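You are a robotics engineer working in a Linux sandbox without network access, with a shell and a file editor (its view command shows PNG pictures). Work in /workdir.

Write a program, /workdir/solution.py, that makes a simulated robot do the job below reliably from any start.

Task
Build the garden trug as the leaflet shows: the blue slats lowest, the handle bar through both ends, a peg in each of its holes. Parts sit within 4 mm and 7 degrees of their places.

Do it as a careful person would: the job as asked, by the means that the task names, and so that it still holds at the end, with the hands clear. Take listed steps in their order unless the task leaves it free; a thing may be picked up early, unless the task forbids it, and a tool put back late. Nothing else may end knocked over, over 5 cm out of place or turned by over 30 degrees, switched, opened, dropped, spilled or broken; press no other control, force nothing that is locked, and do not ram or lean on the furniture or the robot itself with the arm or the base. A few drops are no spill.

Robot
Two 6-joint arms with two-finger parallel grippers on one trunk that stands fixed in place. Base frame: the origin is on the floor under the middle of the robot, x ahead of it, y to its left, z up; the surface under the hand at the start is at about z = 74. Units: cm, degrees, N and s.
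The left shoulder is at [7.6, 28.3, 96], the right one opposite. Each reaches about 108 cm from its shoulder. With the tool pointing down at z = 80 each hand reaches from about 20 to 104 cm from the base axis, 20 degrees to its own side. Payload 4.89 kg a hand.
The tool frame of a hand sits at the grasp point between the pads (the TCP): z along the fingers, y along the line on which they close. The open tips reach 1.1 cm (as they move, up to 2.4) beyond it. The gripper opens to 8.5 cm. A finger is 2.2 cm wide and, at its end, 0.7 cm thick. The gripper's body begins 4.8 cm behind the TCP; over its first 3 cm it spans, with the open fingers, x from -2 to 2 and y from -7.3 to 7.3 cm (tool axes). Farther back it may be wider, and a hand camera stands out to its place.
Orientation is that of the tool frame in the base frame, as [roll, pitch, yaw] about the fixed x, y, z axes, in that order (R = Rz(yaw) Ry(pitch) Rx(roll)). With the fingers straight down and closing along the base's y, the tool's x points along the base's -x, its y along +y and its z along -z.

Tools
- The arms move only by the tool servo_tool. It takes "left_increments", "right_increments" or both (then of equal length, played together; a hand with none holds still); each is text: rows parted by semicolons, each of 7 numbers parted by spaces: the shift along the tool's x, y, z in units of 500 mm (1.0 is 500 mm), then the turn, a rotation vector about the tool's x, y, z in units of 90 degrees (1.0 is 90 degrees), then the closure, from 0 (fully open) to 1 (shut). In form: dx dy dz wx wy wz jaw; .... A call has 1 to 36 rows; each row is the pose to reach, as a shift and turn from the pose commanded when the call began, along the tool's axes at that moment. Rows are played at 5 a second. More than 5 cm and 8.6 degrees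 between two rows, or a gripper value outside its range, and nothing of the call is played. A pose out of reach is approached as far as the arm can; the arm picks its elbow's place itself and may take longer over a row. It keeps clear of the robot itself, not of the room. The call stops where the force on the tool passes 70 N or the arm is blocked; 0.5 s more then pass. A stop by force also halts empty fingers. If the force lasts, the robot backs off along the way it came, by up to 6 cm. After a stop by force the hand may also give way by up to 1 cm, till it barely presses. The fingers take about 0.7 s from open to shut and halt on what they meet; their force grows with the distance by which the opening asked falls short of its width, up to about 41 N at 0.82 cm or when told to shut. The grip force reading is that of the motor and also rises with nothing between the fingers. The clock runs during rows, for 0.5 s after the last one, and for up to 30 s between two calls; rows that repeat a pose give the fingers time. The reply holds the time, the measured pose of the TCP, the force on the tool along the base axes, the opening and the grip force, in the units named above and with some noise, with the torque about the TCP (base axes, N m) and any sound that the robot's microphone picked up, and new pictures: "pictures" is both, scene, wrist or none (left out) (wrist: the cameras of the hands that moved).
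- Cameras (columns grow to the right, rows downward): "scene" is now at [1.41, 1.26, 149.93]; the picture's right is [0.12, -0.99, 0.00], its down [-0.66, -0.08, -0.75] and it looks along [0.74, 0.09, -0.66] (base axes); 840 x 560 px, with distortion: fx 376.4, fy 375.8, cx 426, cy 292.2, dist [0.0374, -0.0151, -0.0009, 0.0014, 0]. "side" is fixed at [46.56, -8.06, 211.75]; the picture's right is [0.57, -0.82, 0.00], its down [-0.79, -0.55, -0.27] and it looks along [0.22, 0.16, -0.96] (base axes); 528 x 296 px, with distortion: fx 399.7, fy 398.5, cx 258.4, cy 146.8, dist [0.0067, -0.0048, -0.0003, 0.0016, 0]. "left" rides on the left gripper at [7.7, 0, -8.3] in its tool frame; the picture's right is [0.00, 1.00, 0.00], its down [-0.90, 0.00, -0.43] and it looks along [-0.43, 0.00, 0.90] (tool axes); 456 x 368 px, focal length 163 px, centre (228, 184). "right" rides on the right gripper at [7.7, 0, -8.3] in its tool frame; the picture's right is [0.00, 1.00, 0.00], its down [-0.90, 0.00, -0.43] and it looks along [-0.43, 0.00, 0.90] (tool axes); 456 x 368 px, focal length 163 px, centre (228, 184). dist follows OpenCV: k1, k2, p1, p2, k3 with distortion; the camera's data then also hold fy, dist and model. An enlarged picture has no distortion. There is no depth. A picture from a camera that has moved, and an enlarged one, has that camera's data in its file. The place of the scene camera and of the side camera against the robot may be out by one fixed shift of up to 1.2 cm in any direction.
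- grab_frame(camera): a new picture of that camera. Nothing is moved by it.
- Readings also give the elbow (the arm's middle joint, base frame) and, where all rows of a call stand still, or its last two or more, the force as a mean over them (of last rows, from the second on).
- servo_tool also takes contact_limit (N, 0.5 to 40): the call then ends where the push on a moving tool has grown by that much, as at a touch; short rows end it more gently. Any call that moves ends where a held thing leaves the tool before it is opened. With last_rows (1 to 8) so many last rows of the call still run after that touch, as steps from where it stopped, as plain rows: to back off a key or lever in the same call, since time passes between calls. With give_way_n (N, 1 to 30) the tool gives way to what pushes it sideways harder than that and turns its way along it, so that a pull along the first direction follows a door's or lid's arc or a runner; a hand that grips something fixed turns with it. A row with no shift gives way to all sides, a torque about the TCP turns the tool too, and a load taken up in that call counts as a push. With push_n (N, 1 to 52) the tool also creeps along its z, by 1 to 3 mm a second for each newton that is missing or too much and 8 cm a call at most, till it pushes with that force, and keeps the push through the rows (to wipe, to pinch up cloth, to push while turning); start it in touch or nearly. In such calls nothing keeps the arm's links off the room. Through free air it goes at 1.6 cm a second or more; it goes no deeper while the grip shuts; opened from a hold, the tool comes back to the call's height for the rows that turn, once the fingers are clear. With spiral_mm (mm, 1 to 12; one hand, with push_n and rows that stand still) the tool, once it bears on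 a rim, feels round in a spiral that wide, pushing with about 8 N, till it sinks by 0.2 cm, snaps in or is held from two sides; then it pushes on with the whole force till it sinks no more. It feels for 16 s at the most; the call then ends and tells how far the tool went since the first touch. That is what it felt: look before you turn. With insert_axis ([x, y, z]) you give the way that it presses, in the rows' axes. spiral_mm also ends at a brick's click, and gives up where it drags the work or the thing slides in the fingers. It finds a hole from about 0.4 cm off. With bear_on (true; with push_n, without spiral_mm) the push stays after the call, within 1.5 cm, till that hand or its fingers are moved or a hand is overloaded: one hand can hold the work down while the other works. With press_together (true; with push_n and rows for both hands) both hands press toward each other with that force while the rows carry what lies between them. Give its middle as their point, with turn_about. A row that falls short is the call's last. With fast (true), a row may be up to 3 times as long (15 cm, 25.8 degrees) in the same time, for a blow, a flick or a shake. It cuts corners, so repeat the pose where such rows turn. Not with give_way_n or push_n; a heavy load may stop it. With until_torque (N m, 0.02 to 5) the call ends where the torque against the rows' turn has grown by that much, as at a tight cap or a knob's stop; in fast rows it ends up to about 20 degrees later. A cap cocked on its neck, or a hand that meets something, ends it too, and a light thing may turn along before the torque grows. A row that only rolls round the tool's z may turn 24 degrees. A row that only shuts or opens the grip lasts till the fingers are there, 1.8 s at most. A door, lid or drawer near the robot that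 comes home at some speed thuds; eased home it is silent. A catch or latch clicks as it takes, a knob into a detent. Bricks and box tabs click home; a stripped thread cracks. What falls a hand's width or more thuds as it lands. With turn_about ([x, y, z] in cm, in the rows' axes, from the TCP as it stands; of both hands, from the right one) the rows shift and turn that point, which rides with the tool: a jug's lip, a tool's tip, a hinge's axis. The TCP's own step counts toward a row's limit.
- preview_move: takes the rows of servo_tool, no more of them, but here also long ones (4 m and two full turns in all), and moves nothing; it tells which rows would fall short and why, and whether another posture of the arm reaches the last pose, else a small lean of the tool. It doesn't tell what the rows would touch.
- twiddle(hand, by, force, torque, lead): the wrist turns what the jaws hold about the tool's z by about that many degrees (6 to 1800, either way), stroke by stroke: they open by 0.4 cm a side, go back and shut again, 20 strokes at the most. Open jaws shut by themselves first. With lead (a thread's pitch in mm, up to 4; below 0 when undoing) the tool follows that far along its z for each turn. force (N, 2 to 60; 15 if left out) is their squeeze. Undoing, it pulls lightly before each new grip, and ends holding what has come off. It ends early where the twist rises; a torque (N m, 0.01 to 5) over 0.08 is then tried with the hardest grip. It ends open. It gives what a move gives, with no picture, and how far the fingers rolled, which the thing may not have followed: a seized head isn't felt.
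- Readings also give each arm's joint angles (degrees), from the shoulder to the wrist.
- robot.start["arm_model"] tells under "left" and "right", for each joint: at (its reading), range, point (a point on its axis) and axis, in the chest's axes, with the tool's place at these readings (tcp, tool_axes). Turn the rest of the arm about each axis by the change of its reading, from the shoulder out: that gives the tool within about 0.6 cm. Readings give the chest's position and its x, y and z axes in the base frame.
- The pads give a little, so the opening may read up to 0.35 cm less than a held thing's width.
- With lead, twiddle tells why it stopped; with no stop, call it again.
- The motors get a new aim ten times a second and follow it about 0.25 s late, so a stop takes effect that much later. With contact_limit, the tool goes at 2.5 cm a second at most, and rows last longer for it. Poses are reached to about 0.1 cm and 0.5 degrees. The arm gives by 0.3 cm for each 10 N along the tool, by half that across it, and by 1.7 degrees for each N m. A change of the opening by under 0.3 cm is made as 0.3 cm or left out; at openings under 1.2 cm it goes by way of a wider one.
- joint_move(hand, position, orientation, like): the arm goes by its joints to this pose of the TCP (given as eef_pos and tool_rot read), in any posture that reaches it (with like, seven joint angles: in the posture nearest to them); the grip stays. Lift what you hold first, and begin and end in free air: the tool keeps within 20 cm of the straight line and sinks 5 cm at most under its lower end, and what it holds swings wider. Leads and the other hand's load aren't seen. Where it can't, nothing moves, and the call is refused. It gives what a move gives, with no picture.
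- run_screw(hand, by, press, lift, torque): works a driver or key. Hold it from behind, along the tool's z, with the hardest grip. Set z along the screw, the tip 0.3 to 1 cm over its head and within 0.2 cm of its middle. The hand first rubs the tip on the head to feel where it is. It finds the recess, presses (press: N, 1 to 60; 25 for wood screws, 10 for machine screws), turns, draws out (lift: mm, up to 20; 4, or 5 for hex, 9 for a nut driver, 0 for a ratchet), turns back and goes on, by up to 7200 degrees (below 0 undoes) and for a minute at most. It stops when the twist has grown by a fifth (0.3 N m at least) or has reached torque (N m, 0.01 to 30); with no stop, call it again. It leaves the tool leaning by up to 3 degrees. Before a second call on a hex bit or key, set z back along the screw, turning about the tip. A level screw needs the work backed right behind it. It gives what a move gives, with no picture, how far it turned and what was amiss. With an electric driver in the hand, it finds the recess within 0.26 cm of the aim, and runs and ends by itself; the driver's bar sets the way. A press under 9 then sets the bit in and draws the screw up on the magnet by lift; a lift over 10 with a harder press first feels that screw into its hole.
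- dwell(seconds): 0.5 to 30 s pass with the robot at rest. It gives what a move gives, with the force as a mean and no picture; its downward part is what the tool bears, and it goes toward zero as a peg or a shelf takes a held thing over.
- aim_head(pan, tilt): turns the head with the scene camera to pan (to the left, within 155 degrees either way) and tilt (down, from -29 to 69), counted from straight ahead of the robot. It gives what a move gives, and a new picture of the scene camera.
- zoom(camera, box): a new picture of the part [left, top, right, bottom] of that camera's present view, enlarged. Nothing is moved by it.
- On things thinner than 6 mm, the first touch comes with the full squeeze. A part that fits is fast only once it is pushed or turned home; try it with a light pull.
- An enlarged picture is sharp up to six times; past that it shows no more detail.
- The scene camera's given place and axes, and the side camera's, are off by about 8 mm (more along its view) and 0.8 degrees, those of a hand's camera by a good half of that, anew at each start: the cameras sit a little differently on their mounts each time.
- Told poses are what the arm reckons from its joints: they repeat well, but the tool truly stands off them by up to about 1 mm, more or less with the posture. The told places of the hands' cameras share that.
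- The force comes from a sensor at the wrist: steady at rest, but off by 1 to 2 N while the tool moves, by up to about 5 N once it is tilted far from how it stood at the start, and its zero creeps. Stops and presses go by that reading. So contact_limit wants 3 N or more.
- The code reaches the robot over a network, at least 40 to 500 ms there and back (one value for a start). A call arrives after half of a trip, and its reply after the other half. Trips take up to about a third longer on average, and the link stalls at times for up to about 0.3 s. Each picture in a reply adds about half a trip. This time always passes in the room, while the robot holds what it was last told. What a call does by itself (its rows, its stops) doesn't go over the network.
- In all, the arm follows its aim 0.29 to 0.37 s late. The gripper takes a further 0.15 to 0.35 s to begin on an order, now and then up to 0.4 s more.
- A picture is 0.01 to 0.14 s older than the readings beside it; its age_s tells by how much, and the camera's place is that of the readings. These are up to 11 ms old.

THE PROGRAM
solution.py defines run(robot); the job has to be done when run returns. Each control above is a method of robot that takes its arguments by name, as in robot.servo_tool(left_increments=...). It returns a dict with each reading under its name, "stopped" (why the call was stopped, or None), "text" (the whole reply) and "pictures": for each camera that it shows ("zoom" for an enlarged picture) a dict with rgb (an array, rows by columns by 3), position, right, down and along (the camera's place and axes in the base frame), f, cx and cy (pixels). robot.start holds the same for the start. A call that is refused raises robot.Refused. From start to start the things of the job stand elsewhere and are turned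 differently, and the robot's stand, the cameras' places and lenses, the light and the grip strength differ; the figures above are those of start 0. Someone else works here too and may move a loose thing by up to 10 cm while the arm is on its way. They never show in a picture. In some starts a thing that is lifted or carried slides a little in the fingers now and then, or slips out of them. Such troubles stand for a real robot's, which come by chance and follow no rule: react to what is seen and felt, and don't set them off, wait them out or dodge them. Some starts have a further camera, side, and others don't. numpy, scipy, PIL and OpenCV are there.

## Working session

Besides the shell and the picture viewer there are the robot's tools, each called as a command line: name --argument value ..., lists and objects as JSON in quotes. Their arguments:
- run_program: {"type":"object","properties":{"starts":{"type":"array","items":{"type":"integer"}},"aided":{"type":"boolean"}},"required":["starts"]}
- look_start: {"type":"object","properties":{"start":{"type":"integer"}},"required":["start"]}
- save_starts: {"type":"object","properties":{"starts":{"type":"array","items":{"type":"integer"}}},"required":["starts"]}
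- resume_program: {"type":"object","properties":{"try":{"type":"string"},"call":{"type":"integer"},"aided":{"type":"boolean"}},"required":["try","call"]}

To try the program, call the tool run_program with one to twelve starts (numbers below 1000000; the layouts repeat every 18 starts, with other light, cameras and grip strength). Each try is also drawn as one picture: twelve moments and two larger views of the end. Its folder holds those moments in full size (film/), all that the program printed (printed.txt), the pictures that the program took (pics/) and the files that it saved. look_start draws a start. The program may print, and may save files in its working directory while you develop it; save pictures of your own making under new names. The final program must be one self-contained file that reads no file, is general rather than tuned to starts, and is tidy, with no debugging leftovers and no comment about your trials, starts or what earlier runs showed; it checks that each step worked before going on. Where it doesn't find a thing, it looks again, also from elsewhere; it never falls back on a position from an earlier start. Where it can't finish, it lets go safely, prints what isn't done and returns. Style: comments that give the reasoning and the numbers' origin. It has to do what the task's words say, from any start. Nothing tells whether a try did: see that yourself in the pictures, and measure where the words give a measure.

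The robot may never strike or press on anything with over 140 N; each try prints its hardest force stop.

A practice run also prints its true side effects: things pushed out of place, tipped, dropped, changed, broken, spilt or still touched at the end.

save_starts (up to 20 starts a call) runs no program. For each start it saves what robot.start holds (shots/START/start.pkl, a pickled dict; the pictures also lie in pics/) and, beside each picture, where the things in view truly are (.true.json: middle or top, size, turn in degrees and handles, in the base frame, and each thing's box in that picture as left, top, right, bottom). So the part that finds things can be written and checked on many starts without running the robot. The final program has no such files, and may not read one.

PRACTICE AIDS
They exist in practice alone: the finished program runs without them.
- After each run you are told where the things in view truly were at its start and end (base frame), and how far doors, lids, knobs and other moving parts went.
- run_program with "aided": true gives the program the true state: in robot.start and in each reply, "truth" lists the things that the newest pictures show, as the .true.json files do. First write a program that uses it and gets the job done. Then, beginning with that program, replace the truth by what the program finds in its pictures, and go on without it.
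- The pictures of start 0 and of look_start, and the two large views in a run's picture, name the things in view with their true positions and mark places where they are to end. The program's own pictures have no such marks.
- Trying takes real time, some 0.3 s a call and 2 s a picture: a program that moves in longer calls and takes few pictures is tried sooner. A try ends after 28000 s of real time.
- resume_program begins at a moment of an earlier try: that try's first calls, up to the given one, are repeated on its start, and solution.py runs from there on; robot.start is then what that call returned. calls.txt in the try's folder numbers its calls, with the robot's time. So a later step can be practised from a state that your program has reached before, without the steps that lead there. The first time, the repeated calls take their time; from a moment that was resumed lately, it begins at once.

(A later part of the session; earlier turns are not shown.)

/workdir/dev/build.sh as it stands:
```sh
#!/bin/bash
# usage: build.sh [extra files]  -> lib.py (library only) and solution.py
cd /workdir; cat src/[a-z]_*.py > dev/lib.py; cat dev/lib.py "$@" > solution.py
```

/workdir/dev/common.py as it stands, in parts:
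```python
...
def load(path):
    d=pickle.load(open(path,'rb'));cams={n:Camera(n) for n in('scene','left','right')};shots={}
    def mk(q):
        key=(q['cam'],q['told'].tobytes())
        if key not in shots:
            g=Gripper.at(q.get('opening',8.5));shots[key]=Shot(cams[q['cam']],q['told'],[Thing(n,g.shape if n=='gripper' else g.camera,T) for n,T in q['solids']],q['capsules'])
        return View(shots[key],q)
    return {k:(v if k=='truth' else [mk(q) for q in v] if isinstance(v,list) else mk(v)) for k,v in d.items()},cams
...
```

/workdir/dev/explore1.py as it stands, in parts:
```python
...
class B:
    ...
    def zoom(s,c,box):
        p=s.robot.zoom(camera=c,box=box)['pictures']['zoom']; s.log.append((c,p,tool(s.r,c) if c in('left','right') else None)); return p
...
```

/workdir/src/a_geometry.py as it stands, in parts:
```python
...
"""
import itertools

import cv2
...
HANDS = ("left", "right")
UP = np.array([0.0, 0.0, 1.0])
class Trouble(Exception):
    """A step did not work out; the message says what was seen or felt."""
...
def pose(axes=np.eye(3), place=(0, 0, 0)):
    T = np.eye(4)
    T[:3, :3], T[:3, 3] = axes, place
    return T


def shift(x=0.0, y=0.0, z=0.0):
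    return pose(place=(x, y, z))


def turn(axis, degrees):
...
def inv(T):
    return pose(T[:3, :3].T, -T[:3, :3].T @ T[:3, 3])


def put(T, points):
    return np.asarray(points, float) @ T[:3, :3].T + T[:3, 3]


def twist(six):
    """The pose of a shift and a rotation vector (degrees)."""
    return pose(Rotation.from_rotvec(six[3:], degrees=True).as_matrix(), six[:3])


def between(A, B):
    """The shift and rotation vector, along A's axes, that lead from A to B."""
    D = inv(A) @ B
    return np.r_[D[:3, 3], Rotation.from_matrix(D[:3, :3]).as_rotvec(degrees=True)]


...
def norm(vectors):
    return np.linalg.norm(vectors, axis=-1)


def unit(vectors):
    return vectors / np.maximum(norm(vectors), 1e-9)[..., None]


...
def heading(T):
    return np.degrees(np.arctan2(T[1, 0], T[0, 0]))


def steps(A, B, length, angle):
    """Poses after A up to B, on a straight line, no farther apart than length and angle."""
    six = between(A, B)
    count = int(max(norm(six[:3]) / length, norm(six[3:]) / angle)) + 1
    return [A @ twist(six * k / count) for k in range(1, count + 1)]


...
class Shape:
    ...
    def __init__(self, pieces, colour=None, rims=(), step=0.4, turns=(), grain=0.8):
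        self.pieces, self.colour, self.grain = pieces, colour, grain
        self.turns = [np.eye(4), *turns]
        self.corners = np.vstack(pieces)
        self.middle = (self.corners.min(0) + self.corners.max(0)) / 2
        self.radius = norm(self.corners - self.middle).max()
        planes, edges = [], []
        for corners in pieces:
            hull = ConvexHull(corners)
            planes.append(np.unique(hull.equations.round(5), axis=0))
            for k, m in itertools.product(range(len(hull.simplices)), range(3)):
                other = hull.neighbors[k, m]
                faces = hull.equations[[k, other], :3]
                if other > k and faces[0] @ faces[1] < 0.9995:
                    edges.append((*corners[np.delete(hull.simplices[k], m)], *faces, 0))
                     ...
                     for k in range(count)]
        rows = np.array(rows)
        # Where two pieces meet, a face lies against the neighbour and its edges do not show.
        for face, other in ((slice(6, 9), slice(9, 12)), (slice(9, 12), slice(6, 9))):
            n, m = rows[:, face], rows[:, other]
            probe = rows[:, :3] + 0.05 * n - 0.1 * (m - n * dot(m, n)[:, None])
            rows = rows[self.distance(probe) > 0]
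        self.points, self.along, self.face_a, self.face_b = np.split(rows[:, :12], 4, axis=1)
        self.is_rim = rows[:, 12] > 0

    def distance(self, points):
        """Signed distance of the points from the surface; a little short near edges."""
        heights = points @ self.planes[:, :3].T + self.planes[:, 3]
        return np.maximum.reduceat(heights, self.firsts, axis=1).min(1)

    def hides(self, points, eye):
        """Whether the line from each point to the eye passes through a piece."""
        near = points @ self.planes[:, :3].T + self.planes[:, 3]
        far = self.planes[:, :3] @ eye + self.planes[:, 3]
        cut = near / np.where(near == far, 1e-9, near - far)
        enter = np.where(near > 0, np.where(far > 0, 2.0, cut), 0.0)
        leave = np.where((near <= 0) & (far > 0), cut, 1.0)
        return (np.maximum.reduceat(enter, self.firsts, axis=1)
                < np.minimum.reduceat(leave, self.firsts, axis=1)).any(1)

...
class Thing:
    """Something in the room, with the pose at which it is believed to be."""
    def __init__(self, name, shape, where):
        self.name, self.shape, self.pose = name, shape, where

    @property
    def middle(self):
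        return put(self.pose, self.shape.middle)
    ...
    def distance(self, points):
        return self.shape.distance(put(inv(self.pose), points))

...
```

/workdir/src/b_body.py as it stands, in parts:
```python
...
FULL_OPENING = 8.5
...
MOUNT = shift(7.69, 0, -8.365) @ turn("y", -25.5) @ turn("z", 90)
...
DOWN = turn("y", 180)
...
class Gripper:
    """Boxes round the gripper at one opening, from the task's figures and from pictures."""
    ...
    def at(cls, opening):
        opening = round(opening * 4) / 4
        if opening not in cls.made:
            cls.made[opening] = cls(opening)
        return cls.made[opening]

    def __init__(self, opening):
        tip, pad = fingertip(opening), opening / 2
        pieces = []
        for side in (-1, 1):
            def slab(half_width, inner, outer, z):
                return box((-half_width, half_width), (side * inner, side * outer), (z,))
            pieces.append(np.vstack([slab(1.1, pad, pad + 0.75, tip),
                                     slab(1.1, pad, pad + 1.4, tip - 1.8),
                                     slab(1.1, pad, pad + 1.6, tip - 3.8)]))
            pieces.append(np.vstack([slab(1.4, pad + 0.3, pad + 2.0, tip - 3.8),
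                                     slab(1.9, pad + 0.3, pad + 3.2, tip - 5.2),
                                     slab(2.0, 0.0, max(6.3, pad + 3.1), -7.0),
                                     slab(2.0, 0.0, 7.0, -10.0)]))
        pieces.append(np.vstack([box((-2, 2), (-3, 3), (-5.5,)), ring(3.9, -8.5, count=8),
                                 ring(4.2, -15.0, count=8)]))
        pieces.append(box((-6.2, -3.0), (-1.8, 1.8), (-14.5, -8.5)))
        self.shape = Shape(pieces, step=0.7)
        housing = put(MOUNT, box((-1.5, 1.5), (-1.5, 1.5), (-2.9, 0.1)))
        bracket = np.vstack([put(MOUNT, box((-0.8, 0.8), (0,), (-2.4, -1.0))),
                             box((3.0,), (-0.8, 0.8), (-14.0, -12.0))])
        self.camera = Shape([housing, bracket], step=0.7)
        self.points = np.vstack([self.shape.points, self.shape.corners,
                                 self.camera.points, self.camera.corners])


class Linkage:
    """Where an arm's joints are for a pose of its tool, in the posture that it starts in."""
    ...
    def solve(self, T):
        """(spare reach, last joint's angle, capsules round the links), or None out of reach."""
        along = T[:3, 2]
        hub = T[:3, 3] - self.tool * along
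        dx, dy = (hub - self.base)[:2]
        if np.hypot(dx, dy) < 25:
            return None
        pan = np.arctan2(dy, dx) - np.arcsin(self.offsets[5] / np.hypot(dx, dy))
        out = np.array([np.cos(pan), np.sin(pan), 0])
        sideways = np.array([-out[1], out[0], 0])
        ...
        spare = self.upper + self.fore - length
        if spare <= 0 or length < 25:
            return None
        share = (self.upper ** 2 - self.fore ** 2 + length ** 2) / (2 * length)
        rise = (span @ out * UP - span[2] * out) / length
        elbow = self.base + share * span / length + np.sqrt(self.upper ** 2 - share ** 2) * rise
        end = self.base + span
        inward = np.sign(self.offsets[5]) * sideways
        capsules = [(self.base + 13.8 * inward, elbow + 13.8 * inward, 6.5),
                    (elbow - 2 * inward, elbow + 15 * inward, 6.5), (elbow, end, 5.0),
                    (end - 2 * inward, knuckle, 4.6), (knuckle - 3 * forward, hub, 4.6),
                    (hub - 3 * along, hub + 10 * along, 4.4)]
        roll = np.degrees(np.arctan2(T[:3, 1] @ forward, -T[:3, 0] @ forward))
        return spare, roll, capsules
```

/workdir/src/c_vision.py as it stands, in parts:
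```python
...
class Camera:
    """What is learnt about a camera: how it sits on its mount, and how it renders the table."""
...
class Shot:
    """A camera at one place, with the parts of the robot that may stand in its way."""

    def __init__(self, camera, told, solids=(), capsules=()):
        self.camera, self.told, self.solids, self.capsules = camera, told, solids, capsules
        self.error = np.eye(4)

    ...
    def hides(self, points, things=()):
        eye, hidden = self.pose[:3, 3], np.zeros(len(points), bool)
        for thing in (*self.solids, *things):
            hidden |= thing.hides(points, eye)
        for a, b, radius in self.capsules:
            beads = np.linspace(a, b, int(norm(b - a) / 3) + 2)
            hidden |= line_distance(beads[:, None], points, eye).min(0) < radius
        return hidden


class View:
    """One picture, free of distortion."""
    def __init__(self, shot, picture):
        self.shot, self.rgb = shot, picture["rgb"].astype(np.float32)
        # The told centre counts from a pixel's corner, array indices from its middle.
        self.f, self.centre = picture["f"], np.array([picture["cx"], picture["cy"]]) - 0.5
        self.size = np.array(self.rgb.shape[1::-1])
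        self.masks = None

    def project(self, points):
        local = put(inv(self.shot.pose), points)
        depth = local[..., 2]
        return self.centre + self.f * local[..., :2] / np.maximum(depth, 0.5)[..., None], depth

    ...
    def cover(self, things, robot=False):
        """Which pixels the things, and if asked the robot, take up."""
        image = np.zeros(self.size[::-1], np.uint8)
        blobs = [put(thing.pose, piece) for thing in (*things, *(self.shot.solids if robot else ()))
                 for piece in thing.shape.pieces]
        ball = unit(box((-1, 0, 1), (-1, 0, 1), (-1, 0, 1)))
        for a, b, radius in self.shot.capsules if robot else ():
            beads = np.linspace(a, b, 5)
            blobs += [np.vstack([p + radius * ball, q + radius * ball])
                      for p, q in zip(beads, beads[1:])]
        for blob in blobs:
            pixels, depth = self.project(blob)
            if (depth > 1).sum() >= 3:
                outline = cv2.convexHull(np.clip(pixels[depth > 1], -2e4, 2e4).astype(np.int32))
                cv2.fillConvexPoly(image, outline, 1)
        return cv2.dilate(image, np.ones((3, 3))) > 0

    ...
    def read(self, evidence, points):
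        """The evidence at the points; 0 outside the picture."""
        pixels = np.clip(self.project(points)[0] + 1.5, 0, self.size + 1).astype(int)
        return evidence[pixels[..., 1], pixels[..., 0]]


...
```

```bash
cd /workdir && python - <<'EOF'
p='src/a_geometry.py'; s=open(p).read()
old=s[s.index('def steps(A, B'):s.index('# ----',s.index('def steps(A, B'))]
s=s.replace(old,'''def raised(T, height):
    return shift(z=height) @ T


''')
s=s.replace('''        self.is_rim = rows[:, 12] > 0
''','''        self.is_rim = rows[:, 12] > 0
        # For collisions, one point in each 6 mm cube is enough.
        probes = np.vstack([self.corners, self.points])
        self.probes = probes[np.unique(np.floor(probes / 0.6), axis=0, return_index=True)[1]]
''')
s=s.replace('''    def hides(self, points, eye):
        # Only lines''','''    def gap(self, other, most):
        """The distance to another thing, if less than most."""
        if norm(self.middle - other.middle) > self.shape.radius + other.shape.radius + most:
            return most
        for a, b in ((self, other), (other, self)):
            probes = put(inv(b.pose) @ a.pose, a.shape.probes)
            probes = probes[(abs(probes - b.shape.middle) < b.shape.half + max(most, 0)).all(1)]
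            most = b.shape.distance(probes).min(initial=most)
        return most

    def hides(self, points, eye):
        # Only lines''')
s=s.replace('''        self.radius = norm(self.corners - self.middle).max()
''','''        self.half = self.corners.max(0) - self.middle
        self.radius = norm(self.corners - self.middle).max()
''')
s=s.replace('''        self.name, self.shape, self.pose = name, shape, where
''','''        self.name, self.shape, self.pose = name, shape, where
        # A part that is in the frame keeps this pose against it.
        self.seat = None
''')
open(p,'w').write(s)

p='src/b_body.py'; s=open(p).read()
s=s.replace('''        self.points = np.vstack([self.shape.points, self.shape.corners,
                                 self.camera.points, self.camera.corners])
''','')
old=s[s.index('        capsules = [(self.base'):]
s=s.replace(old,'''        links = [(self.base + 13.8 * inward, elbow + 13.8 * inward, 6.5),
                 (elbow - 2 * inward, elbow + 15 * inward, 6.5), (elbow, end, 5.0),
                 (end - 2 * inward, knuckle, 4.6), (knuckle - 3 * forward, hub, 4.6),
                 (hub - 3 * along, hub + 10 * along, 4.4)]
        roll = np.degrees(np.arctan2(T[:3, 1] @ forward, -T[:3, 0] @ forward))
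        return spare, roll, links

    def spare(self, T):
        """By how much the arm could reach farther; negative if it cannot take that pose."""
        solution = self.solve(T)
        # The last joint ends at 175 degrees.
        return solution[0] if solution and abs(solution[1]) < 165 else -1.0

    def glide(self, A, B, length, angle):
        """Poses after A up to B, no farther apart than length and angle. Place, lean and spin
        change evenly; the spin goes the way round that does not cross the last joint's end."""
        ends = []
        for T in (A, B):
            axis = np.cross(-UP, T[:3, 2])
            lean = unit(axis) * np.degrees(np.arctan2(norm(axis), -T[2, 2]))
            spin = heading(twist(np.r_[0, 0, 0, -lean]) @ T @ DOWN)
            pan = np.degrees(np.arctan2(*(T[:3, 3] - self.base)[1::-1]))
            ends.append(np.r_[T[:3, 3], lean, pan + (spin - pan + 180) % 360 - 180])
        change = ends[1] - ends[0]
        count = int(max(norm(change[:3]) / length, np.hypot(*change[3:5]) / angle,
                        1.3 * norm(change[3:]) / angle)) + 1
        stages = [ends[0] + change * k / count for k in range(1, count + 1)]
        return [twist(stage[:6]) @ turn("z", stage[6]) @ DOWN for stage in stages]


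class Stance:
    """An arm with its tool at one pose, as solids (with what it holds) and balls along its links."""

    def __init__(self, linkage, T, opening, load=None, grip=None):
        gripper, solution = Gripper.at(opening), linkage.solve(T)
        self.hand = [Thing("gripper", gripper.shape, T), Thing("camera", gripper.camera, T)]
        self.load = [Thing("load", load.shape, T @ grip)] if load else []
        self.links = solution[2] if solution else []
        self.balls = np.vstack([np.zeros((0, 4))] + [
            np.linspace((*a, radius), (*b, radius), int(norm(b - a) / 3) + 2)
            for a, b, radius in self.links])

    def links_gap(self, thing, most):
        near = self.balls[norm(self.balls[:, :3] - thing.middle) < thing.shape.radius + 7 + most]
        return (thing.distance(near[:, :3]) - near[:, 3]).min(initial=most)

    def gap(self, other, most):
        """The distance to the other arm, if less than most."""
        spans = norm(self.balls[:, None, :3] - other.balls[:, :3])
        most = (spans - self.balls[:, 3:] - other.balls[:, 3]).min(initial=most)
        for a, b in ((self, other), (other, self)):
            for solid in a.hand + a.load:
                most = b.links_gap(solid, most)
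        for a, b in itertools.product(self.hand + self.load, other.hand + other.load):
            most = a.gap(b, most)
        return most
''')
s=s.replace("capsules round the links), or None","links as capsules), or None")
open(p,'w').write(s)

p='src/c_vision.py'; s=open(p).read()
s=s.replace('''    def __init__(self, camera, told, solids=(), capsules=()):
        self.camera, self.told, self.solids, self.capsules = camera, told, solids, capsules
''','''    def __init__(self, camera, told, stances, own=()):
        self.camera, self.told = camera, told
        self.solids = [*own, *(solid for stance in stances for solid in stance.hand)]
        self.links = [link for stance in stances for link in stance.links]
''')
s=s.replace('''        for a, b, radius in self.capsules:
''','''        for a, b, radius in self.links:
''').replace('self.shot.capsules','self.shot.links')
open(p,'w').write(s)
EOF
cat > src/d_arms.py <<'EOF'


# --------------------------------------------------------------------------------------------
# Moving and taking pictures
# --------------------------------------------------------------------------------------------

class Arm:
    """One arm: its latest readings, and the thing in its hand with its pose there (the grip)."""

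    def __init__(self, robot, name):
        self.name, self.side = name, 1 if name == "left" else -1
        self.linkage, self.camera = Linkage(robot.start, name), Camera(name)
        self.jaw, self.load, self.grip = 0.0, None, None
        self.note(robot.start)

    def note(self, reply):
        axes = Rotation.from_euler("xyz", reply[self.name + "_tool_rot"], degrees=True)
        self.pose = pose(axes.as_matrix(), reply[self.name + "_eef_pos"])
        self.opening = reply[self.name + "_width"]
        self.force = np.array(reply[self.name + "_wrist_force"])
        if self.load:
            self.load.pose = self.pose @ self.grip

    def stance(self, T=None):
        return Stance(self.linkage, self.pose if T is None else T, self.opening, self.load, self.grip)


class Rig:
    """The robot's controls, in poses and views."""

    def __init__(self, robot):
        self.robot = robot
        self.arms = [Arm(robot, name) for name in HANDS]
        self.head, self.head_picture = Camera("scene"), robot.start["pictures"]["scene"]
        self.shots = {}

    def other(self, arm):
        return self.arms[arm is self.arms[0]]

    def note(self, reply):
        self.shots = {}
        for arm in self.arms:
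            arm.note(reply)
        return reply

    def play(self, arm, poses, **options):
        """Send the poses as rows. They count from the measured pose, so that the small steady
        error of the servos drops out. Returns why the robot stopped, if it did."""
        for first in range(0, len(poses), 36):
            rows = [np.r_[between(arm.pose, T) / (50, 50, 50, 90, 90, 90), arm.jaw]
                    for T in poses[first:first + 36]]
            text = ";".join(" ".join(f"{value:.6f}" for value in row) for row in rows)
            try:
                reply = self.robot.servo_tool(**{arm.name + "_increments": text}, **options)
            except self.robot.Refused as refusal:
                raise Trouble(f"a move of the {arm.name} arm was refused: {refusal}")
            if self.note(reply)["stopped"]:
                return reply["stopped"]
        return None

    def move(self, arm, path, pace=3.0, **options):
        """Go through the poses of the path at pace cm a row, easing out of and into each."""
        poses = []
        for A, B in zip([arm.pose, *path], path):
            fine = arm.linkage.glide(A, B, pace / 4, min(8.0, 3 * pace) / 4)
            picks = [k for k in range(1, len(fine) + 1)
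                     if k % 4 == 0 or k in (1, len(fine) - 3, len(fine) - 1, len(fine))]
            poses += [fine[k - 1] for k in picks]
        return self.play(arm, poses + poses[-1:], **options)

    def set_opening(self, arm, opening):
        """The opening falls evenly with the closure; 0 gives the hardest grip."""
        arm.jaw = float(np.clip(1 - opening / FULL_OPENING, 0, 1))
        self.play(arm, [arm.pose] * 3)

    def aim_head(self, target):
        x, y, z = target - self.head_picture["position"]
        reply = self.robot.aim_head(pan=float(np.degrees(np.arctan2(y, x))),
                                    tilt=float(np.degrees(np.arctan2(-z, np.hypot(x, y)))))
        self.head_picture = self.note(reply)["pictures"]["scene"]

    def blank(self, arm=None, T=None, stances=None):
        """The view that a hand's camera (None: the head's) would have, without taking it."""
        stances = stances or [each.stance() for each in self.arms if each is not arm]
        if arm is None:
            return View(Shot(self.head, told_pose(self.head_picture), stances), self.head_picture)
        T = arm.pose if T is None else T
        fingers = Thing("gripper", Gripper.at(arm.opening).shape, T)
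        return View(Shot(arm.camera, T @ MOUNT, stances, [fingers]),
                    self.robot.start["pictures"][arm.name])

    def look(self, arm, points, margin=1.5):
        """A picture from a hand's camera (None: the head's), enlarged round the points."""
        whole = self.blank(arm)
        pixels, depth = whole.project(points)
        border = margin * whole.f / np.maximum(depth, 5)[:, None]
        low = np.clip((pixels - border).min(0), 0, whole.size)
        high = np.clip((pixels + border).max(0), 0, whole.size)
        # Keep the picture's proportions; past six times there is no more detail.
        half = whole.size * np.clip(((high - low) / whole.size).max(), 1 / 6, 1) / 2
        middle = np.clip((low + high) / 2, half, whole.size - half)
        corners = [round(float(v)) for v in (*(middle - half), *(middle + half))]
        picture = self.robot.zoom(camera=whole.shot.camera.name, box=corners)["pictures"]["zoom"]
        if arm not in self.shots:
            # A picture's axes are told more finely than the tool's. A hand camera's place is
            # taken from the TCP, so that what it measures is in the terms that the arm moves in.
            told = told_pose(picture)
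            if arm is not None:
                told = pose((told @ inv(MOUNT))[:3, :3], arm.pose[:3, 3]) @ MOUNT
            whole.shot.told = told
            self.shots[arm] = whole.shot
        return View(self.shots[arm], picture)


def told_pose(picture):
    axes = Rotation.from_matrix(np.c_[picture["right"], picture["down"], picture["along"]])
    return pose(axes.as_matrix(), picture["position"])
EOF
python - <<'EOF'
p='/workdir/src/c_vision.py'; s=open(p).read()
s=s.replace('''        self.shot, self.rgb = shot, picture["rgb"].astype(np.float32)
''','''        self.shot, self.picture = shot, picture
''').replace('''        self.size = np.array(self.rgb.shape[1::-1])
        self.masks = None
''','''        self.size = np.array(picture["rgb"].shape[1::-1])
        self.masks = None

    @functools.cached_property
    def rgb(self):
        return self.picture["rgb"].astype(np.float32)
''')
open(p,'w').write(s)
p='/workdir/src/a_geometry.py'; s=open(p).read()
s=s.replace('import itertools\n','import functools\nimport itertools\n')
open(p,'w').write(s)
p='/workdir/dev/common.py'; s=open(p).read()
s=s.replace("shots[key]=Shot(cams[q['cam']],q['told'],[Thing(n,g.shape if n=='gripper' else g.camera,T) for n,T in q['solids']],q['capsules'])","shots[key]=Shot(cams[q['cam']],q['told'],[],[Thing(n,g.shape if n=='gripper' else g.camera,T) for n,T in q['solids']]);shots[key].links=q['capsules']")
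open(p,'w').write(s)
EOF
cat > dev/servo_test.py <<'EOF'

def run(robot):
    np.set_printoptions(precision=3,suppress=True,linewidth=180)
    rig=Rig(robot); arm=rig.arms[0]
    def err(T): 
        d=between(T,arm.pose); return np.r_[T[:3,:3]@d[:3],T[:3,:3]@d[3:]]
    for T in (shift(70,40,95)@turn('z',80)@DOWN, shift(88,40,95)@turn('z',-80)@DOWN, shift(70,10,100)@turn('x',-25)@turn('z',-90)@DOWN):
        print('move',rig.move(arm,[T]),err(T))
        for k in range(2):
            rig.note(robot.dwell(seconds=0.5)); print(' dwell',err(T))
        for k in range(3):
            rig.play(arm,[T,T]); print(' corr',err(T))
        for d in ((0.1,0,0),(0,0.1,0),(0,0,0.1),(-0.05,0,0),(0,-0.05,0),(0,0,-3),(0,0,3)):
            T=shift(*d)@T; rig.move(arm,[T],pace=0.5); print(' step',d,err(T),arm.force)
        for d in (('x',0.3),('y',0.3),('z',0.3),('z',-0.3)):
            T=T@turn(*d); rig.move(arm,[T],pace=0.5); print(' turn',d,err(T))
        T=shift(z=-4)@T
        print(' guarded',rig.move(arm,[T],pace=0.5,contact_limit=4),err(T))
    for o in (3,2.5,0,8.5):
        rig.set_opening(arm,o); print(o,arm.opening,err(T))
    print(robot.dwell(seconds=0.5)['text'])
EOF
dev/build.sh dev/servo_test.py
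```

```text
(no output)
```

run_program --starts '[0]' --aided true

```text
start 0: the program ran to its end; ended at 110 s after 59 calls; force stops 0; side effects: none; picture: runs/005_start0/film.png
truly, at the start (base frame, cm): trug frame middle [80.7, 17.1, 83.0], turned -92.0 degrees; side slat middle [79.6, 47.5, 76.5], turned -90.0 degrees; side slat middle [79.6, -7.5, 76.5], turned -90.0 degrees; side slat middle [84.4, 47.5, 76.5], turned -90.0 degrees; side slat middle [84.4, -7.5, 76.5], turned -90.0 degrees; handle bar middle [70.3, 17.7, 75.0], turned -90.0 degrees; locking peg middle [87.6, -3.5, 76.5], turned -131.0 degrees; locking peg middle [90.6, 8.0, 76.5], turned 162.0 degrees
truly, at the end (base frame, cm): trug frame middle [80.7, 17.1, 83.0], turned -92.0 degrees; side slat middle [79.6, 47.5, 76.5], turned -90.0 degrees; side slat middle [79.6, -7.5, 76.5], turned -90.0 degrees; side slat middle [84.4, 47.5, 76.5], turned -90.0 degrees; side slat middle [84.4, -7.5, 76.5], turned -90.0 degrees; handle bar middle [70.3, 17.7, 75.0], turned -90.0 degrees; locking peg middle [87.6, -3.5, 76.5], turned -131.0 degrees; locking peg middle [90.6, 8.0, 76.5], turned 162.0 degrees; leaflet middle [108.8, 19.6, 87.3], turned -81.0 degrees
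 -0.03  -0.06   0.197  0.035  0.1  ] [-0.2  0.2 -0.1]
 turn ('x', 0.3) [ 0.06  -0.04   0.02   0.249 -0.26   0.099]
 turn ('y', 0.3) [-0.05  -0.04   0.02  -0.133  0.18  -0.398]
 turn ('z', 0.3) [ 0.07   0.08   0.01  -0.13   0.179 -0.098]
 turn ('z', -0.3) [-0.03  -0.03  -0.02  -0.046 -0.313  0.2  ]
 guarded None [ 0.02  -0.03  -0.    -0.134  0.179  0.202]
move None [-0.11   0.06  -0.08   0.4   -0.273  0.026]
 dwell [-0.11   0.06  -0.08   0.4   -0.273  0.026]
 dwell [-0.11   0.06  -0.08   0.4   -0.273  0.026]
 corr [-0.01   0.02  -0.01  -0.2    0.181  0.015]
 corr [-0.     0.02  -0.01  -0.1    0.181  0.015]
 corr [ 0.01  -0.11  -0.02  -0.1   -0.362  0.069]
 step (0.1, 0, 0) [ 0.02   0.03  -0.02  -0.1    0.181  0.015] [ 0.   1.4 -1.6]
 step (0, 0.1, 0) [ 0.01   0.02   0.     0.2    0.181 -0.284] [-0.1  1.4 -1.6]
 step (0, 0, 0.1) [ 0.02   0.02   0.02   0.3   -0.363  0.168] [-0.2  1.3 -2.1]
 step (-0.05, 0, 0) [-0.03  -0.07   0.02  -0.3    0.091 -0.242] [ 0.   1.1 -2. ]
 step (0, -0.05, 0) [-0.03   0.08   0.02  -0.3    0.09   0.258] [ 0.   1.7 -1.8]
 step (0, 0, -3) [-0.01   0.02  -0.05   0.2    0.181 -0.284] [-0.1  1.8 -1.5]
 step (0, 0, 3) [ 0.01  -0.04  -0.     0.2    0.091  0.258] [-0.1  1.6 -2.1]
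 turn ('x', 0.3) [ 0.01  -0.05   0.08  -0.301 -0.271 -0.173]
 turn ('y', 0.3) [-0.01   0.07   0.    -0.1   -0.181 -0.115]
 turn ('z', 0.3) [-0.01  -0.04  -0.03   0.401  0.033  0.116]
 turn ('z', -0.3) [ 0.    -0.02  -0.03  -0.1    0.364 -0.166]
 guarded None [ 0.    -0.01   0.    -0.1   -0.09   0.343]
3 3.0 [ 0.01   0.     0.01  -0.1   -0.09   0.343]
2.5 2.52 [ 0.01   0.     0.01  -0.1   -0.09   0.343]
0 0.0 [ 0.01   0.     0.01  -0.1   -0.09   0.343]
8.5 8.53 [ 0.01   0.     0.01  -0.1   -0.09   0.343]
time: 110.2
left_eef_pos: [70.06, 10.05, 96.11]
left_tool_rot: [-179.8, 24.8, 90.3]
left_wrist_force: [0.1, 1.4, -1.3]
left_mean force: [-0.07, 1.37, -1.47]
left_moment: [-0.29, 0.03, 0.05]
left_width: 8.53
left_finger_force: 0.0
left_joint angles: [7.4, 28.8, 0.0, 84.9, 117.0, 65.4, -81.7]
left_elbow: [26.2, 38.7, 133.29]
right_eef_pos: [62.53, -22.39, 111.61]
right_tool_rot: [-180.0, 0.0, 180.0]
right_wrist_force: [0.0, -0.1, -0.1]
right_mean force: [0.17, -0.15, -0.02]
right_moment: [0.02, 0.01, -0.01]
right_width: 8.53
right_finger_force: 0.2
right_joint angles: [6.2, 12.4, 0.0, 80.0, 92.4, 90.0, 6.2]
right_elbow: [15.0, -40.3, 137.5]
chest position: [-0.01, 0.0, 96.0]
chest axes: [[1.0, 0.0, 0.0], [0.0, 1.0, 0.0], [0.0, 0.0, 1.0]]
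head pan, tilt: [7.2, 41.4]
```

```bash
cd /workdir && cat runs/005_start0/printed.txt | head -42; head -30 runs/005_start0/calls.txt | cut -c1-260
```

```text
move None [-0.03   0.02  -0.03   0.053  0.295 -0.3  ]
 dwell [-0.03   0.01  -0.02   0.035  0.197 -0.3  ]
 dwell [-0.03   0.01  -0.02  -0.063  0.214 -0.3  ]
 corr [ 0.05   0.03   0.     0.064 -0.214  0.2  ]
 corr [-0.07  -0.     0.01   0.064 -0.214  0.2  ]
 corr [ 0.05  -0.01   0.02  -0.046  0.313 -0.3  ]
 step (0.1, 0, 0) [-0.06   0.     0.03   0.064 -0.214  0.2  ] [-0.4 -0.2  0. ]
 step (0, 0.1, 0) [ 0.1    0.    -0.07  -0.047  0.313  0.2  ] [-0.8 -0.3  0.5]
 step (0, 0, 0.1) [-0.04  -0.03   0.05   0.063 -0.214 -0.3  ] [-0.6  0.  -0.1]
 step (-0.05, 0, 0) [ 0.02  -0.04  -0.05  -0.064  0.214  0.2  ] [-0.5 -0.2  0. ]
 step (0, -0.05, 0) [-0.     0.02   0.03   0.063 -0.214 -0.3  ] [-0.1 -0.1  0.3]
 step (0, 0, -3) [-0.04  -0.01   0.04   0.064 -0.214  0.2  ] [-0.3  0.   0.2]
 step (0, 0, 3) [ 0.06   0.04  -0.08  -0.047  0.313  0.2  ] [-0.9 -0.5  0. ]
 turn ('x', 0.3) [-0.05   0.02   0.02   0.116  0.081 -0.3  ]
 turn ('y', 0.3) [ 0.03   0.04   0.03  -0.214 -0.064  0.202]
 turn ('z', 0.3) [ 0.04  -0.06   0.03  -0.216 -0.061  0.002]
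 turn ('z', -0.3) [-0.03  -0.    -0.06   0.313  0.046 -0.299]
 guarded None [-0.02   0.01  -0.03  -0.197  0.034  0.202]
move None [-0.02   0.01   0.07  -0.197 -0.035  0.1  ]
 dwell [-0.02   0.01   0.08  -0.197 -0.035  0.1  ]
 dwell [-0.02   0.01   0.08  -0.197 -0.035  0.1  ]
 corr [-0.02  -0.    -0.02   0.313 -0.046  0.1  ]
 corr [-0.02  -0.    -0.02  -0.197 -0.034 -0.4  ]
 corr [ 0.1    0.02   0.06   0.313 -0.046  0.1  ]
 step (0.1, 0, 0) [-0.03   0.    -0.04  -0.197 -0.035  0.1  ] [0.  0.  0.3]
 step (0, 0.1, 0) [-0.02   0.    -0.04  -0.197 -0.035  0.1  ] [-0.1 -0.3  0.5]
 step (0, 0, 0.1) [-0.01  -0.02   0.02   0.313 -0.046  0.1  ] [-0.2 -0.5  0.1]
 step (-0.05, 0, 0) [ 0.04  -0.02   0.01  -0.18  -0.133 -0.4  ] [ 0.  -0.5  0.6]
 step (0, -0.05, 0) [ 0.04   0.04   0.02  -0.267  0.359  0.099] [-0.2  0.2  0.2]
 step (0, 0, -3) [-0.06   0.06   0.04   0.197  0.035  0.1  ] [-0.2  0.2  0.3]
 step (0, 0, 3) [-0.04  -0.03  -0.06   0.197  0.035  0.1  ] [-0.2  0.2 -0.1]
 turn ('x', 0.3) [ 0.06  -0.04   0.02   0.249 -0.26   0.099]
 turn ('y', 0.3) [-0.05  -0.04   0.02  -0.133  0.18  -0.398]
 turn ('z', 0.3) [ 0.07   0.08   0.01  -0.13   0.179 -0.098]
 turn ('z', -0.3) [-0.03  -0.03  -0.02  -0.046 -0.313  0.2  ]
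 guarded None [ 0.02  -0.03  -0.    -0.134  0.179  0.202]
move None [-0.11   0.06  -0.08   0.4   -0.273  0.026]
 dwell [-0.11   0.06  -0.08   0.4   -0.273  0.026]
 dwell [-0.11   0.06  -0.08   0.4   -0.273  0.026]
 corr [-0.01   0.02  -0.01  -0.2    0.181  0.015]
 corr [-0.     0.02  -0.01  -0.1    0.181  0.015]
 corr [ 0.01  -0.11  -0.02  -0.1   -0.362  0.069]
1 4.2 s servo_tool
2 5.4 s dwell
3 6.6 s dwell
4 7.9 s servo_tool
5 9.2 s servo_tool
6 10.4 s servo_tool
7 11.9 s servo_tool
8 13.4 s servo_tool
9 14.9 s servo_tool
10 16.3 s servo_tool
11 17.8 s servo_tool
12 20.7 s servo_tool
13 23.6 s servo_tool
14 25.2 s servo_tool
15 26.7 s servo_tool
16 28.2 s servo_tool
17 29.7 s servo_tool
18 32.9 s servo_tool
19 39.8 s servo_tool
20 41.0 s dwell
21 42.2 s dwell
22 43.5 s servo_tool
23 44.8 s servo_tool
24 46.0 s servo_tool
25 47.5 s servo_tool
26 48.8 s servo_tool
27 50.3 s servo_tool
28 51.7 s servo_tool
29 53.2 s servo_tool
30 56.1 s servo_tool
```

```bash
cd /workdir && cat > dev/servo_test.py <<'EOF'

def run(robot):
    np.set_printoptions(precision=3,suppress=True,linewidth=180)
    rig=Rig(robot); arm=rig.arms[0]; C=[arm.pose.copy()]
    def go(poses,**o):
        rows=[np.r_[between(C[0],T)/(50,50,50,90,90,90),0] for T in poses]
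        r=robot.servo_tool(left_increments=";".join(" ".join(f"{v:.7f}" for v in row) for row in rows),**o)
        rig.note(r);C[0]=poses[-1]
        if r['stopped']: print(r['stopped'])
    def fine():
        p=robot.zoom(camera='left',box=[100,100,200,180])['pictures']['zoom']
        return pose((told_pose(p)@inv(MOUNT))[:3,:3],arm.pose[:3,3])
    def err(T,M): 
        d=between(T,M); return np.r_[T[:3,:3]@d[:3],T[:3,:3]@d[3:]],d
    for T in (shift(70,40,95)@turn('z',45.2)@DOWN, shift(70,10,100)@turn('x',-25)@turn('z',-60)@DOWN):
        go(arm.linkage.glide(C[0],T,3,7)); T0=T
        print('move',*err(T,fine()))
        for k in range(7):
            T=T@shift(0.03,0,0)@turn('y',0.15); go([T,T]); print(' step',*err(T0,fine()))
        for k in range(4):
            T=T@shift(0,0.03,0)@turn('z',0.15); go([T,T]); print(' step',*err(T0,fine()))
    rng=np.random.default_rng(0)
    for k in range(10):
        T=shift(75,35,100)@twist(rng.uniform(-1,1,6)*(8,8,5,20,20,50))@DOWN
        go(arm.linkage.glide(C[0],T,3,7)); print('move',*err(T,fine()))
EOF
dev/build.sh dev/servo_test.py
```

```text
(no output)
```

run_program --starts '[0]' --aided true

```text
start 0: the program ran to its end; ended at 76 s after 68 calls; force stops 0; side effects: none; picture: runs/006_start0/film.png
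truly, at the start (base frame, cm): trug frame middle [80.7, 17.1, 83.0], turned -92.0 degrees; side slat middle [79.6, 47.5, 76.5], turned -90.0 degrees; side slat middle [79.6, -7.5, 76.5], turned -90.0 degrees; side slat middle [84.4, 47.5, 76.5], turned -90.0 degrees; side slat middle [84.4, -7.5, 76.5], turned -90.0 degrees; handle bar middle [70.3, 17.7, 75.0], turned -90.0 degrees; locking peg middle [87.6, -3.5, 76.5], turned -131.0 degrees; locking peg middle [90.6, 8.0, 76.5], turned 162.0 degrees
truly, at the end (base frame, cm): trug frame middle [80.7, 17.1, 83.0], turned -92.0 degrees; side slat middle [79.6, 47.5, 76.5], turned -90.0 degrees; side slat middle [79.6, -7.5, 76.5], turned -90.0 degrees; side slat middle [84.4, 47.5, 76.5], turned -90.0 degrees; side slat middle [84.4, -7.5, 76.5], turned -90.0 degrees; handle bar middle [70.3, 17.7, 75.0], turned -90.0 degrees; locking peg middle [87.6, -3.5, 76.5], turned -131.0 degrees; locking peg middle [90.6, 8.0, 76.5], turned 162.0 degrees; leaflet middle [108.8, 19.6, 87.3], turned -81.0 degrees
.15  -0.17  -0.03  -0.834  0.525 -0.243] [ 0.226 -0.013  0.03   0.215  0.962  0.243]
 step [-0.15  -0.17  -0.03  -0.834  0.525 -0.243] [ 0.226 -0.013  0.03   0.215  0.962  0.243]
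 step [-0.17  -0.05  -0.02  -0.841  0.517 -0.243] [0.155 0.085 0.02  0.226 0.961 0.243]
 step [-0.17  -0.06  -0.03  -0.841  0.517 -0.245] [0.162 0.078 0.03  0.226 0.961 0.245]
 step [-0.25  -0.09  -0.03  -0.829  0.504 -0.769] [0.24  0.114 0.03  0.226 0.944 0.769]
move [-0.02  -0.02   0.03  -0.178 -0.076  0.286] [-0.017 -0.033 -0.019 -0.076 -0.249 -0.227]
 step [-0.02  -0.     0.02   0.185 -0.031 -0.074] [ 0.003 -0.022 -0.018 -0.09   0.162  0.08 ]
 step [-0.02  -0.     0.02   0.188 -0.028 -0.076] [ 0.003 -0.022 -0.018 -0.089  0.166  0.08 ]
 step [-0.03   0.11   0.02   0.177 -0.027 -0.061] [ 0.094  0.02  -0.065 -0.087  0.154  0.066]
 step [-0.05   0.1   -0.07   0.679  0.051 -0.078] [ 0.129  0.017  0.021 -0.271  0.627  0.049]
 step [-0.05   0.1   -0.06   0.674  0.044 -0.074] [ 0.125  0.015  0.012 -0.275  0.62   0.049]
 step [-0.13   0.21  -0.07   0.658  0.06  -0.061] [ 0.255 -0.003 -0.025 -0.26   0.61   0.03 ]
 step [-0.13   0.21  -0.07   0.664  0.062 -0.063] [ 0.255 -0.003 -0.025 -0.261  0.616  0.031]
 step [-0.13   0.21  -0.08   0.658  0.06  -0.061] [ 0.259 -0.001 -0.016 -0.26   0.61   0.03 ]
 step [-0.05   0.22  -0.07   0.667  0.036 -0.571] [ 0.223  0.071 -0.03  -0.097  0.715  0.502]
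 step [-0.05   0.22  -0.07   0.667  0.036 -0.571] [ 0.223  0.071 -0.03  -0.097  0.715  0.502]
 step [-0.05   0.22  -0.07   0.667  0.034 -0.569] [ 0.223  0.071 -0.03  -0.099  0.713  0.501]
move [-0.031  0.033 -0.02  -0.024 -0.005 -0.082] [-0.003  0.049  0.008 -0.005  0.031  0.08 ]
move [-0.016  0.008  0.044 -0.065  0.041  0.249] [ 0.03  -0.    -0.037  0.148  0.017 -0.214]
move [ 0.022  0.003  0.053  0.096  0.016 -0.071] [-0.007 -0.011 -0.056 -0.111  0.021  0.04 ]
move [-0.005  0.017  0.007 -0.001 -0.032 -0.057] [ 0.002  0.016 -0.011  0.    -0.016  0.064]
move [ 0.044  0.021  0.038 -0.017 -0.186 -0.077] [-0.045  0.022 -0.036  0.062 -0.192  0.018]
move [ 0.025  0.007 -0.031  0.046 -0.168 -0.023] [-0.022  0.01   0.032 -0.099 -0.146 -0.003]
move [-0.023  0.058  0.01  -0.127 -0.054 -0.092] [ 0.04   0.047 -0.013  0.102 -0.08   0.105]
move [-0.009  0.033  0.004 -0.148 -0.262 -0.078] [ 0.001  0.034  0.005  0.206 -0.231 -0.024]
move [-0.034 -0.012  0.009 -0.147 -0.027  0.13 ] [ 0.016 -0.034  0.002  0.103 -0.15  -0.078]
move [-0.058  0.006  0.047 -0.24  -0.05  -0.138] [ 0.04  -0.024 -0.058  0.144 -0.231  0.068]
```

```bash
cd /workdir && cat runs/006_start0/printed.txt
```

```text
move [ 0.03   0.04  -0.06  -0.279  0.12  -0.216] [-0.05   0.007  0.06   0.111  0.283  0.216]
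 step [ 0.03   0.05  -0.05  -0.267  0.105 -0.26 ] [-0.057  0.014  0.05   0.114  0.263  0.26 ]
 step [-0.07  -0.07  -0.01  -0.303  0.085 -0.243] [0.099 0.    0.01  0.153 0.274 0.243]
 step [-0.07  -0.06  -0.01  -0.306  0.086 -0.241] [0.092 0.007 0.01  0.154 0.278 0.241]
 step [-0.07  -0.06  -0.01  -0.306  0.086 -0.241] [0.092 0.007 0.01  0.154 0.278 0.241]
 step [-0.06  -0.07  -0.01  -0.328  0.59  -0.249] [ 0.092 -0.007  0.01  -0.187  0.649  0.249]
 step [-0.17  -0.09  -0.03  -0.337  0.574 -0.231] [ 0.184  0.057  0.03  -0.17   0.643  0.231]
 step [-0.15  -0.17  -0.03  -0.834  0.525 -0.243] [ 0.226 -0.013  0.03   0.215  0.962  0.243]
 step [-0.15  -0.17  -0.03  -0.834  0.525 -0.243] [ 0.226 -0.013  0.03   0.215  0.962  0.243]
 step [-0.17  -0.05  -0.02  -0.841  0.517 -0.243] [0.155 0.085 0.02  0.226 0.961 0.243]
 step [-0.17  -0.06  -0.03  -0.841  0.517 -0.245] [0.162 0.078 0.03  0.226 0.961 0.245]
 step [-0.25  -0.09  -0.03  -0.829  0.504 -0.769] [0.24  0.114 0.03  0.226 0.944 0.769]
move [-0.02  -0.02   0.03  -0.178 -0.076  0.286] [-0.017 -0.033 -0.019 -0.076 -0.249 -0.227]
 step [-0.02  -0.     0.02   0.185 -0.031 -0.074] [ 0.003 -0.022 -0.018 -0.09   0.162  0.08 ]
 step [-0.02  -0.     0.02   0.188 -0.028 -0.076] [ 0.003 -0.022 -0.018 -0.089  0.166  0.08 ]
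 step [-0.03   0.11   0.02   0.177 -0.027 -0.061] [ 0.094  0.02  -0.065 -0.087  0.154  0.066]
 step [-0.05   0.1   -0.07   0.679  0.051 -0.078] [ 0.129  0.017  0.021 -0.271  0.627  0.049]
 step [-0.05   0.1   -0.06   0.674  0.044 -0.074] [ 0.125  0.015  0.012 -0.275  0.62   0.049]
 step [-0.13   0.21  -0.07   0.658  0.06  -0.061] [ 0.255 -0.003 -0.025 -0.26   0.61   0.03 ]
 step [-0.13   0.21  -0.07   0.664  0.062 -0.063] [ 0.255 -0.003 -0.025 -0.261  0.616  0.031]
 step [-0.13   0.21  -0.08   0.658  0.06  -0.061] [ 0.259 -0.001 -0.016 -0.26   0.61   0.03 ]
 step [-0.05   0.22  -0.07   0.667  0.036 -0.571] [ 0.223  0.071 -0.03  -0.097  0.715  0.502]
 step [-0.05   0.22  -0.07   0.667  0.036 -0.571] [ 0.223  0.071 -0.03  -0.097  0.715  0.502]
 step [-0.05   0.22  -0.07   0.667  0.034 -0.569] [ 0.223  0.071 -0.03  -0.099  0.713  0.501]
move [-0.031  0.033 -0.02  -0.024 -0.005 -0.082] [-0.003  0.049  0.008 -0.005  0.031  0.08 ]
move [-0.016  0.008  0.044 -0.065  0.041  0.249] [ 0.03  -0.    -0.037  0.148  0.017 -0.214]
move [ 0.022  0.003  0.053  0.096  0.016 -0.071] [-0.007 -0.011 -0.056 -0.111  0.021  0.04 ]
move [-0.005  0.017  0.007 -0.001 -0.032 -0.057] [ 0.002  0.016 -0.011  0.    -0.016  0.064]
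move [ 0.044  0.021  0.038 -0.017 -0.186 -0.077] [-0.045  0.022 -0.036  0.062 -0.192  0.018]
move [ 0.025  0.007 -0.031  0.046 -0.168 -0.023] [-0.022  0.01   0.032 -0.099 -0.146 -0.003]
move [-0.023  0.058  0.01  -0.127 -0.054 -0.092] [ 0.04   0.047 -0.013  0.102 -0.08   0.105]
move [-0.009  0.033  0.004 -0.148 -0.262 -0.078] [ 0.001  0.034  0.005  0.206 -0.231 -0.024]
move [-0.034 -0.012  0.009 -0.147 -0.027  0.13 ] [ 0.016 -0.034  0.002  0.103 -0.15  -0.078]
move [-0.058  0.006  0.047 -0.24  -0.05  -0.138] [ 0.04  -0.024 -0.058  0.144 -0.231  0.068]
```

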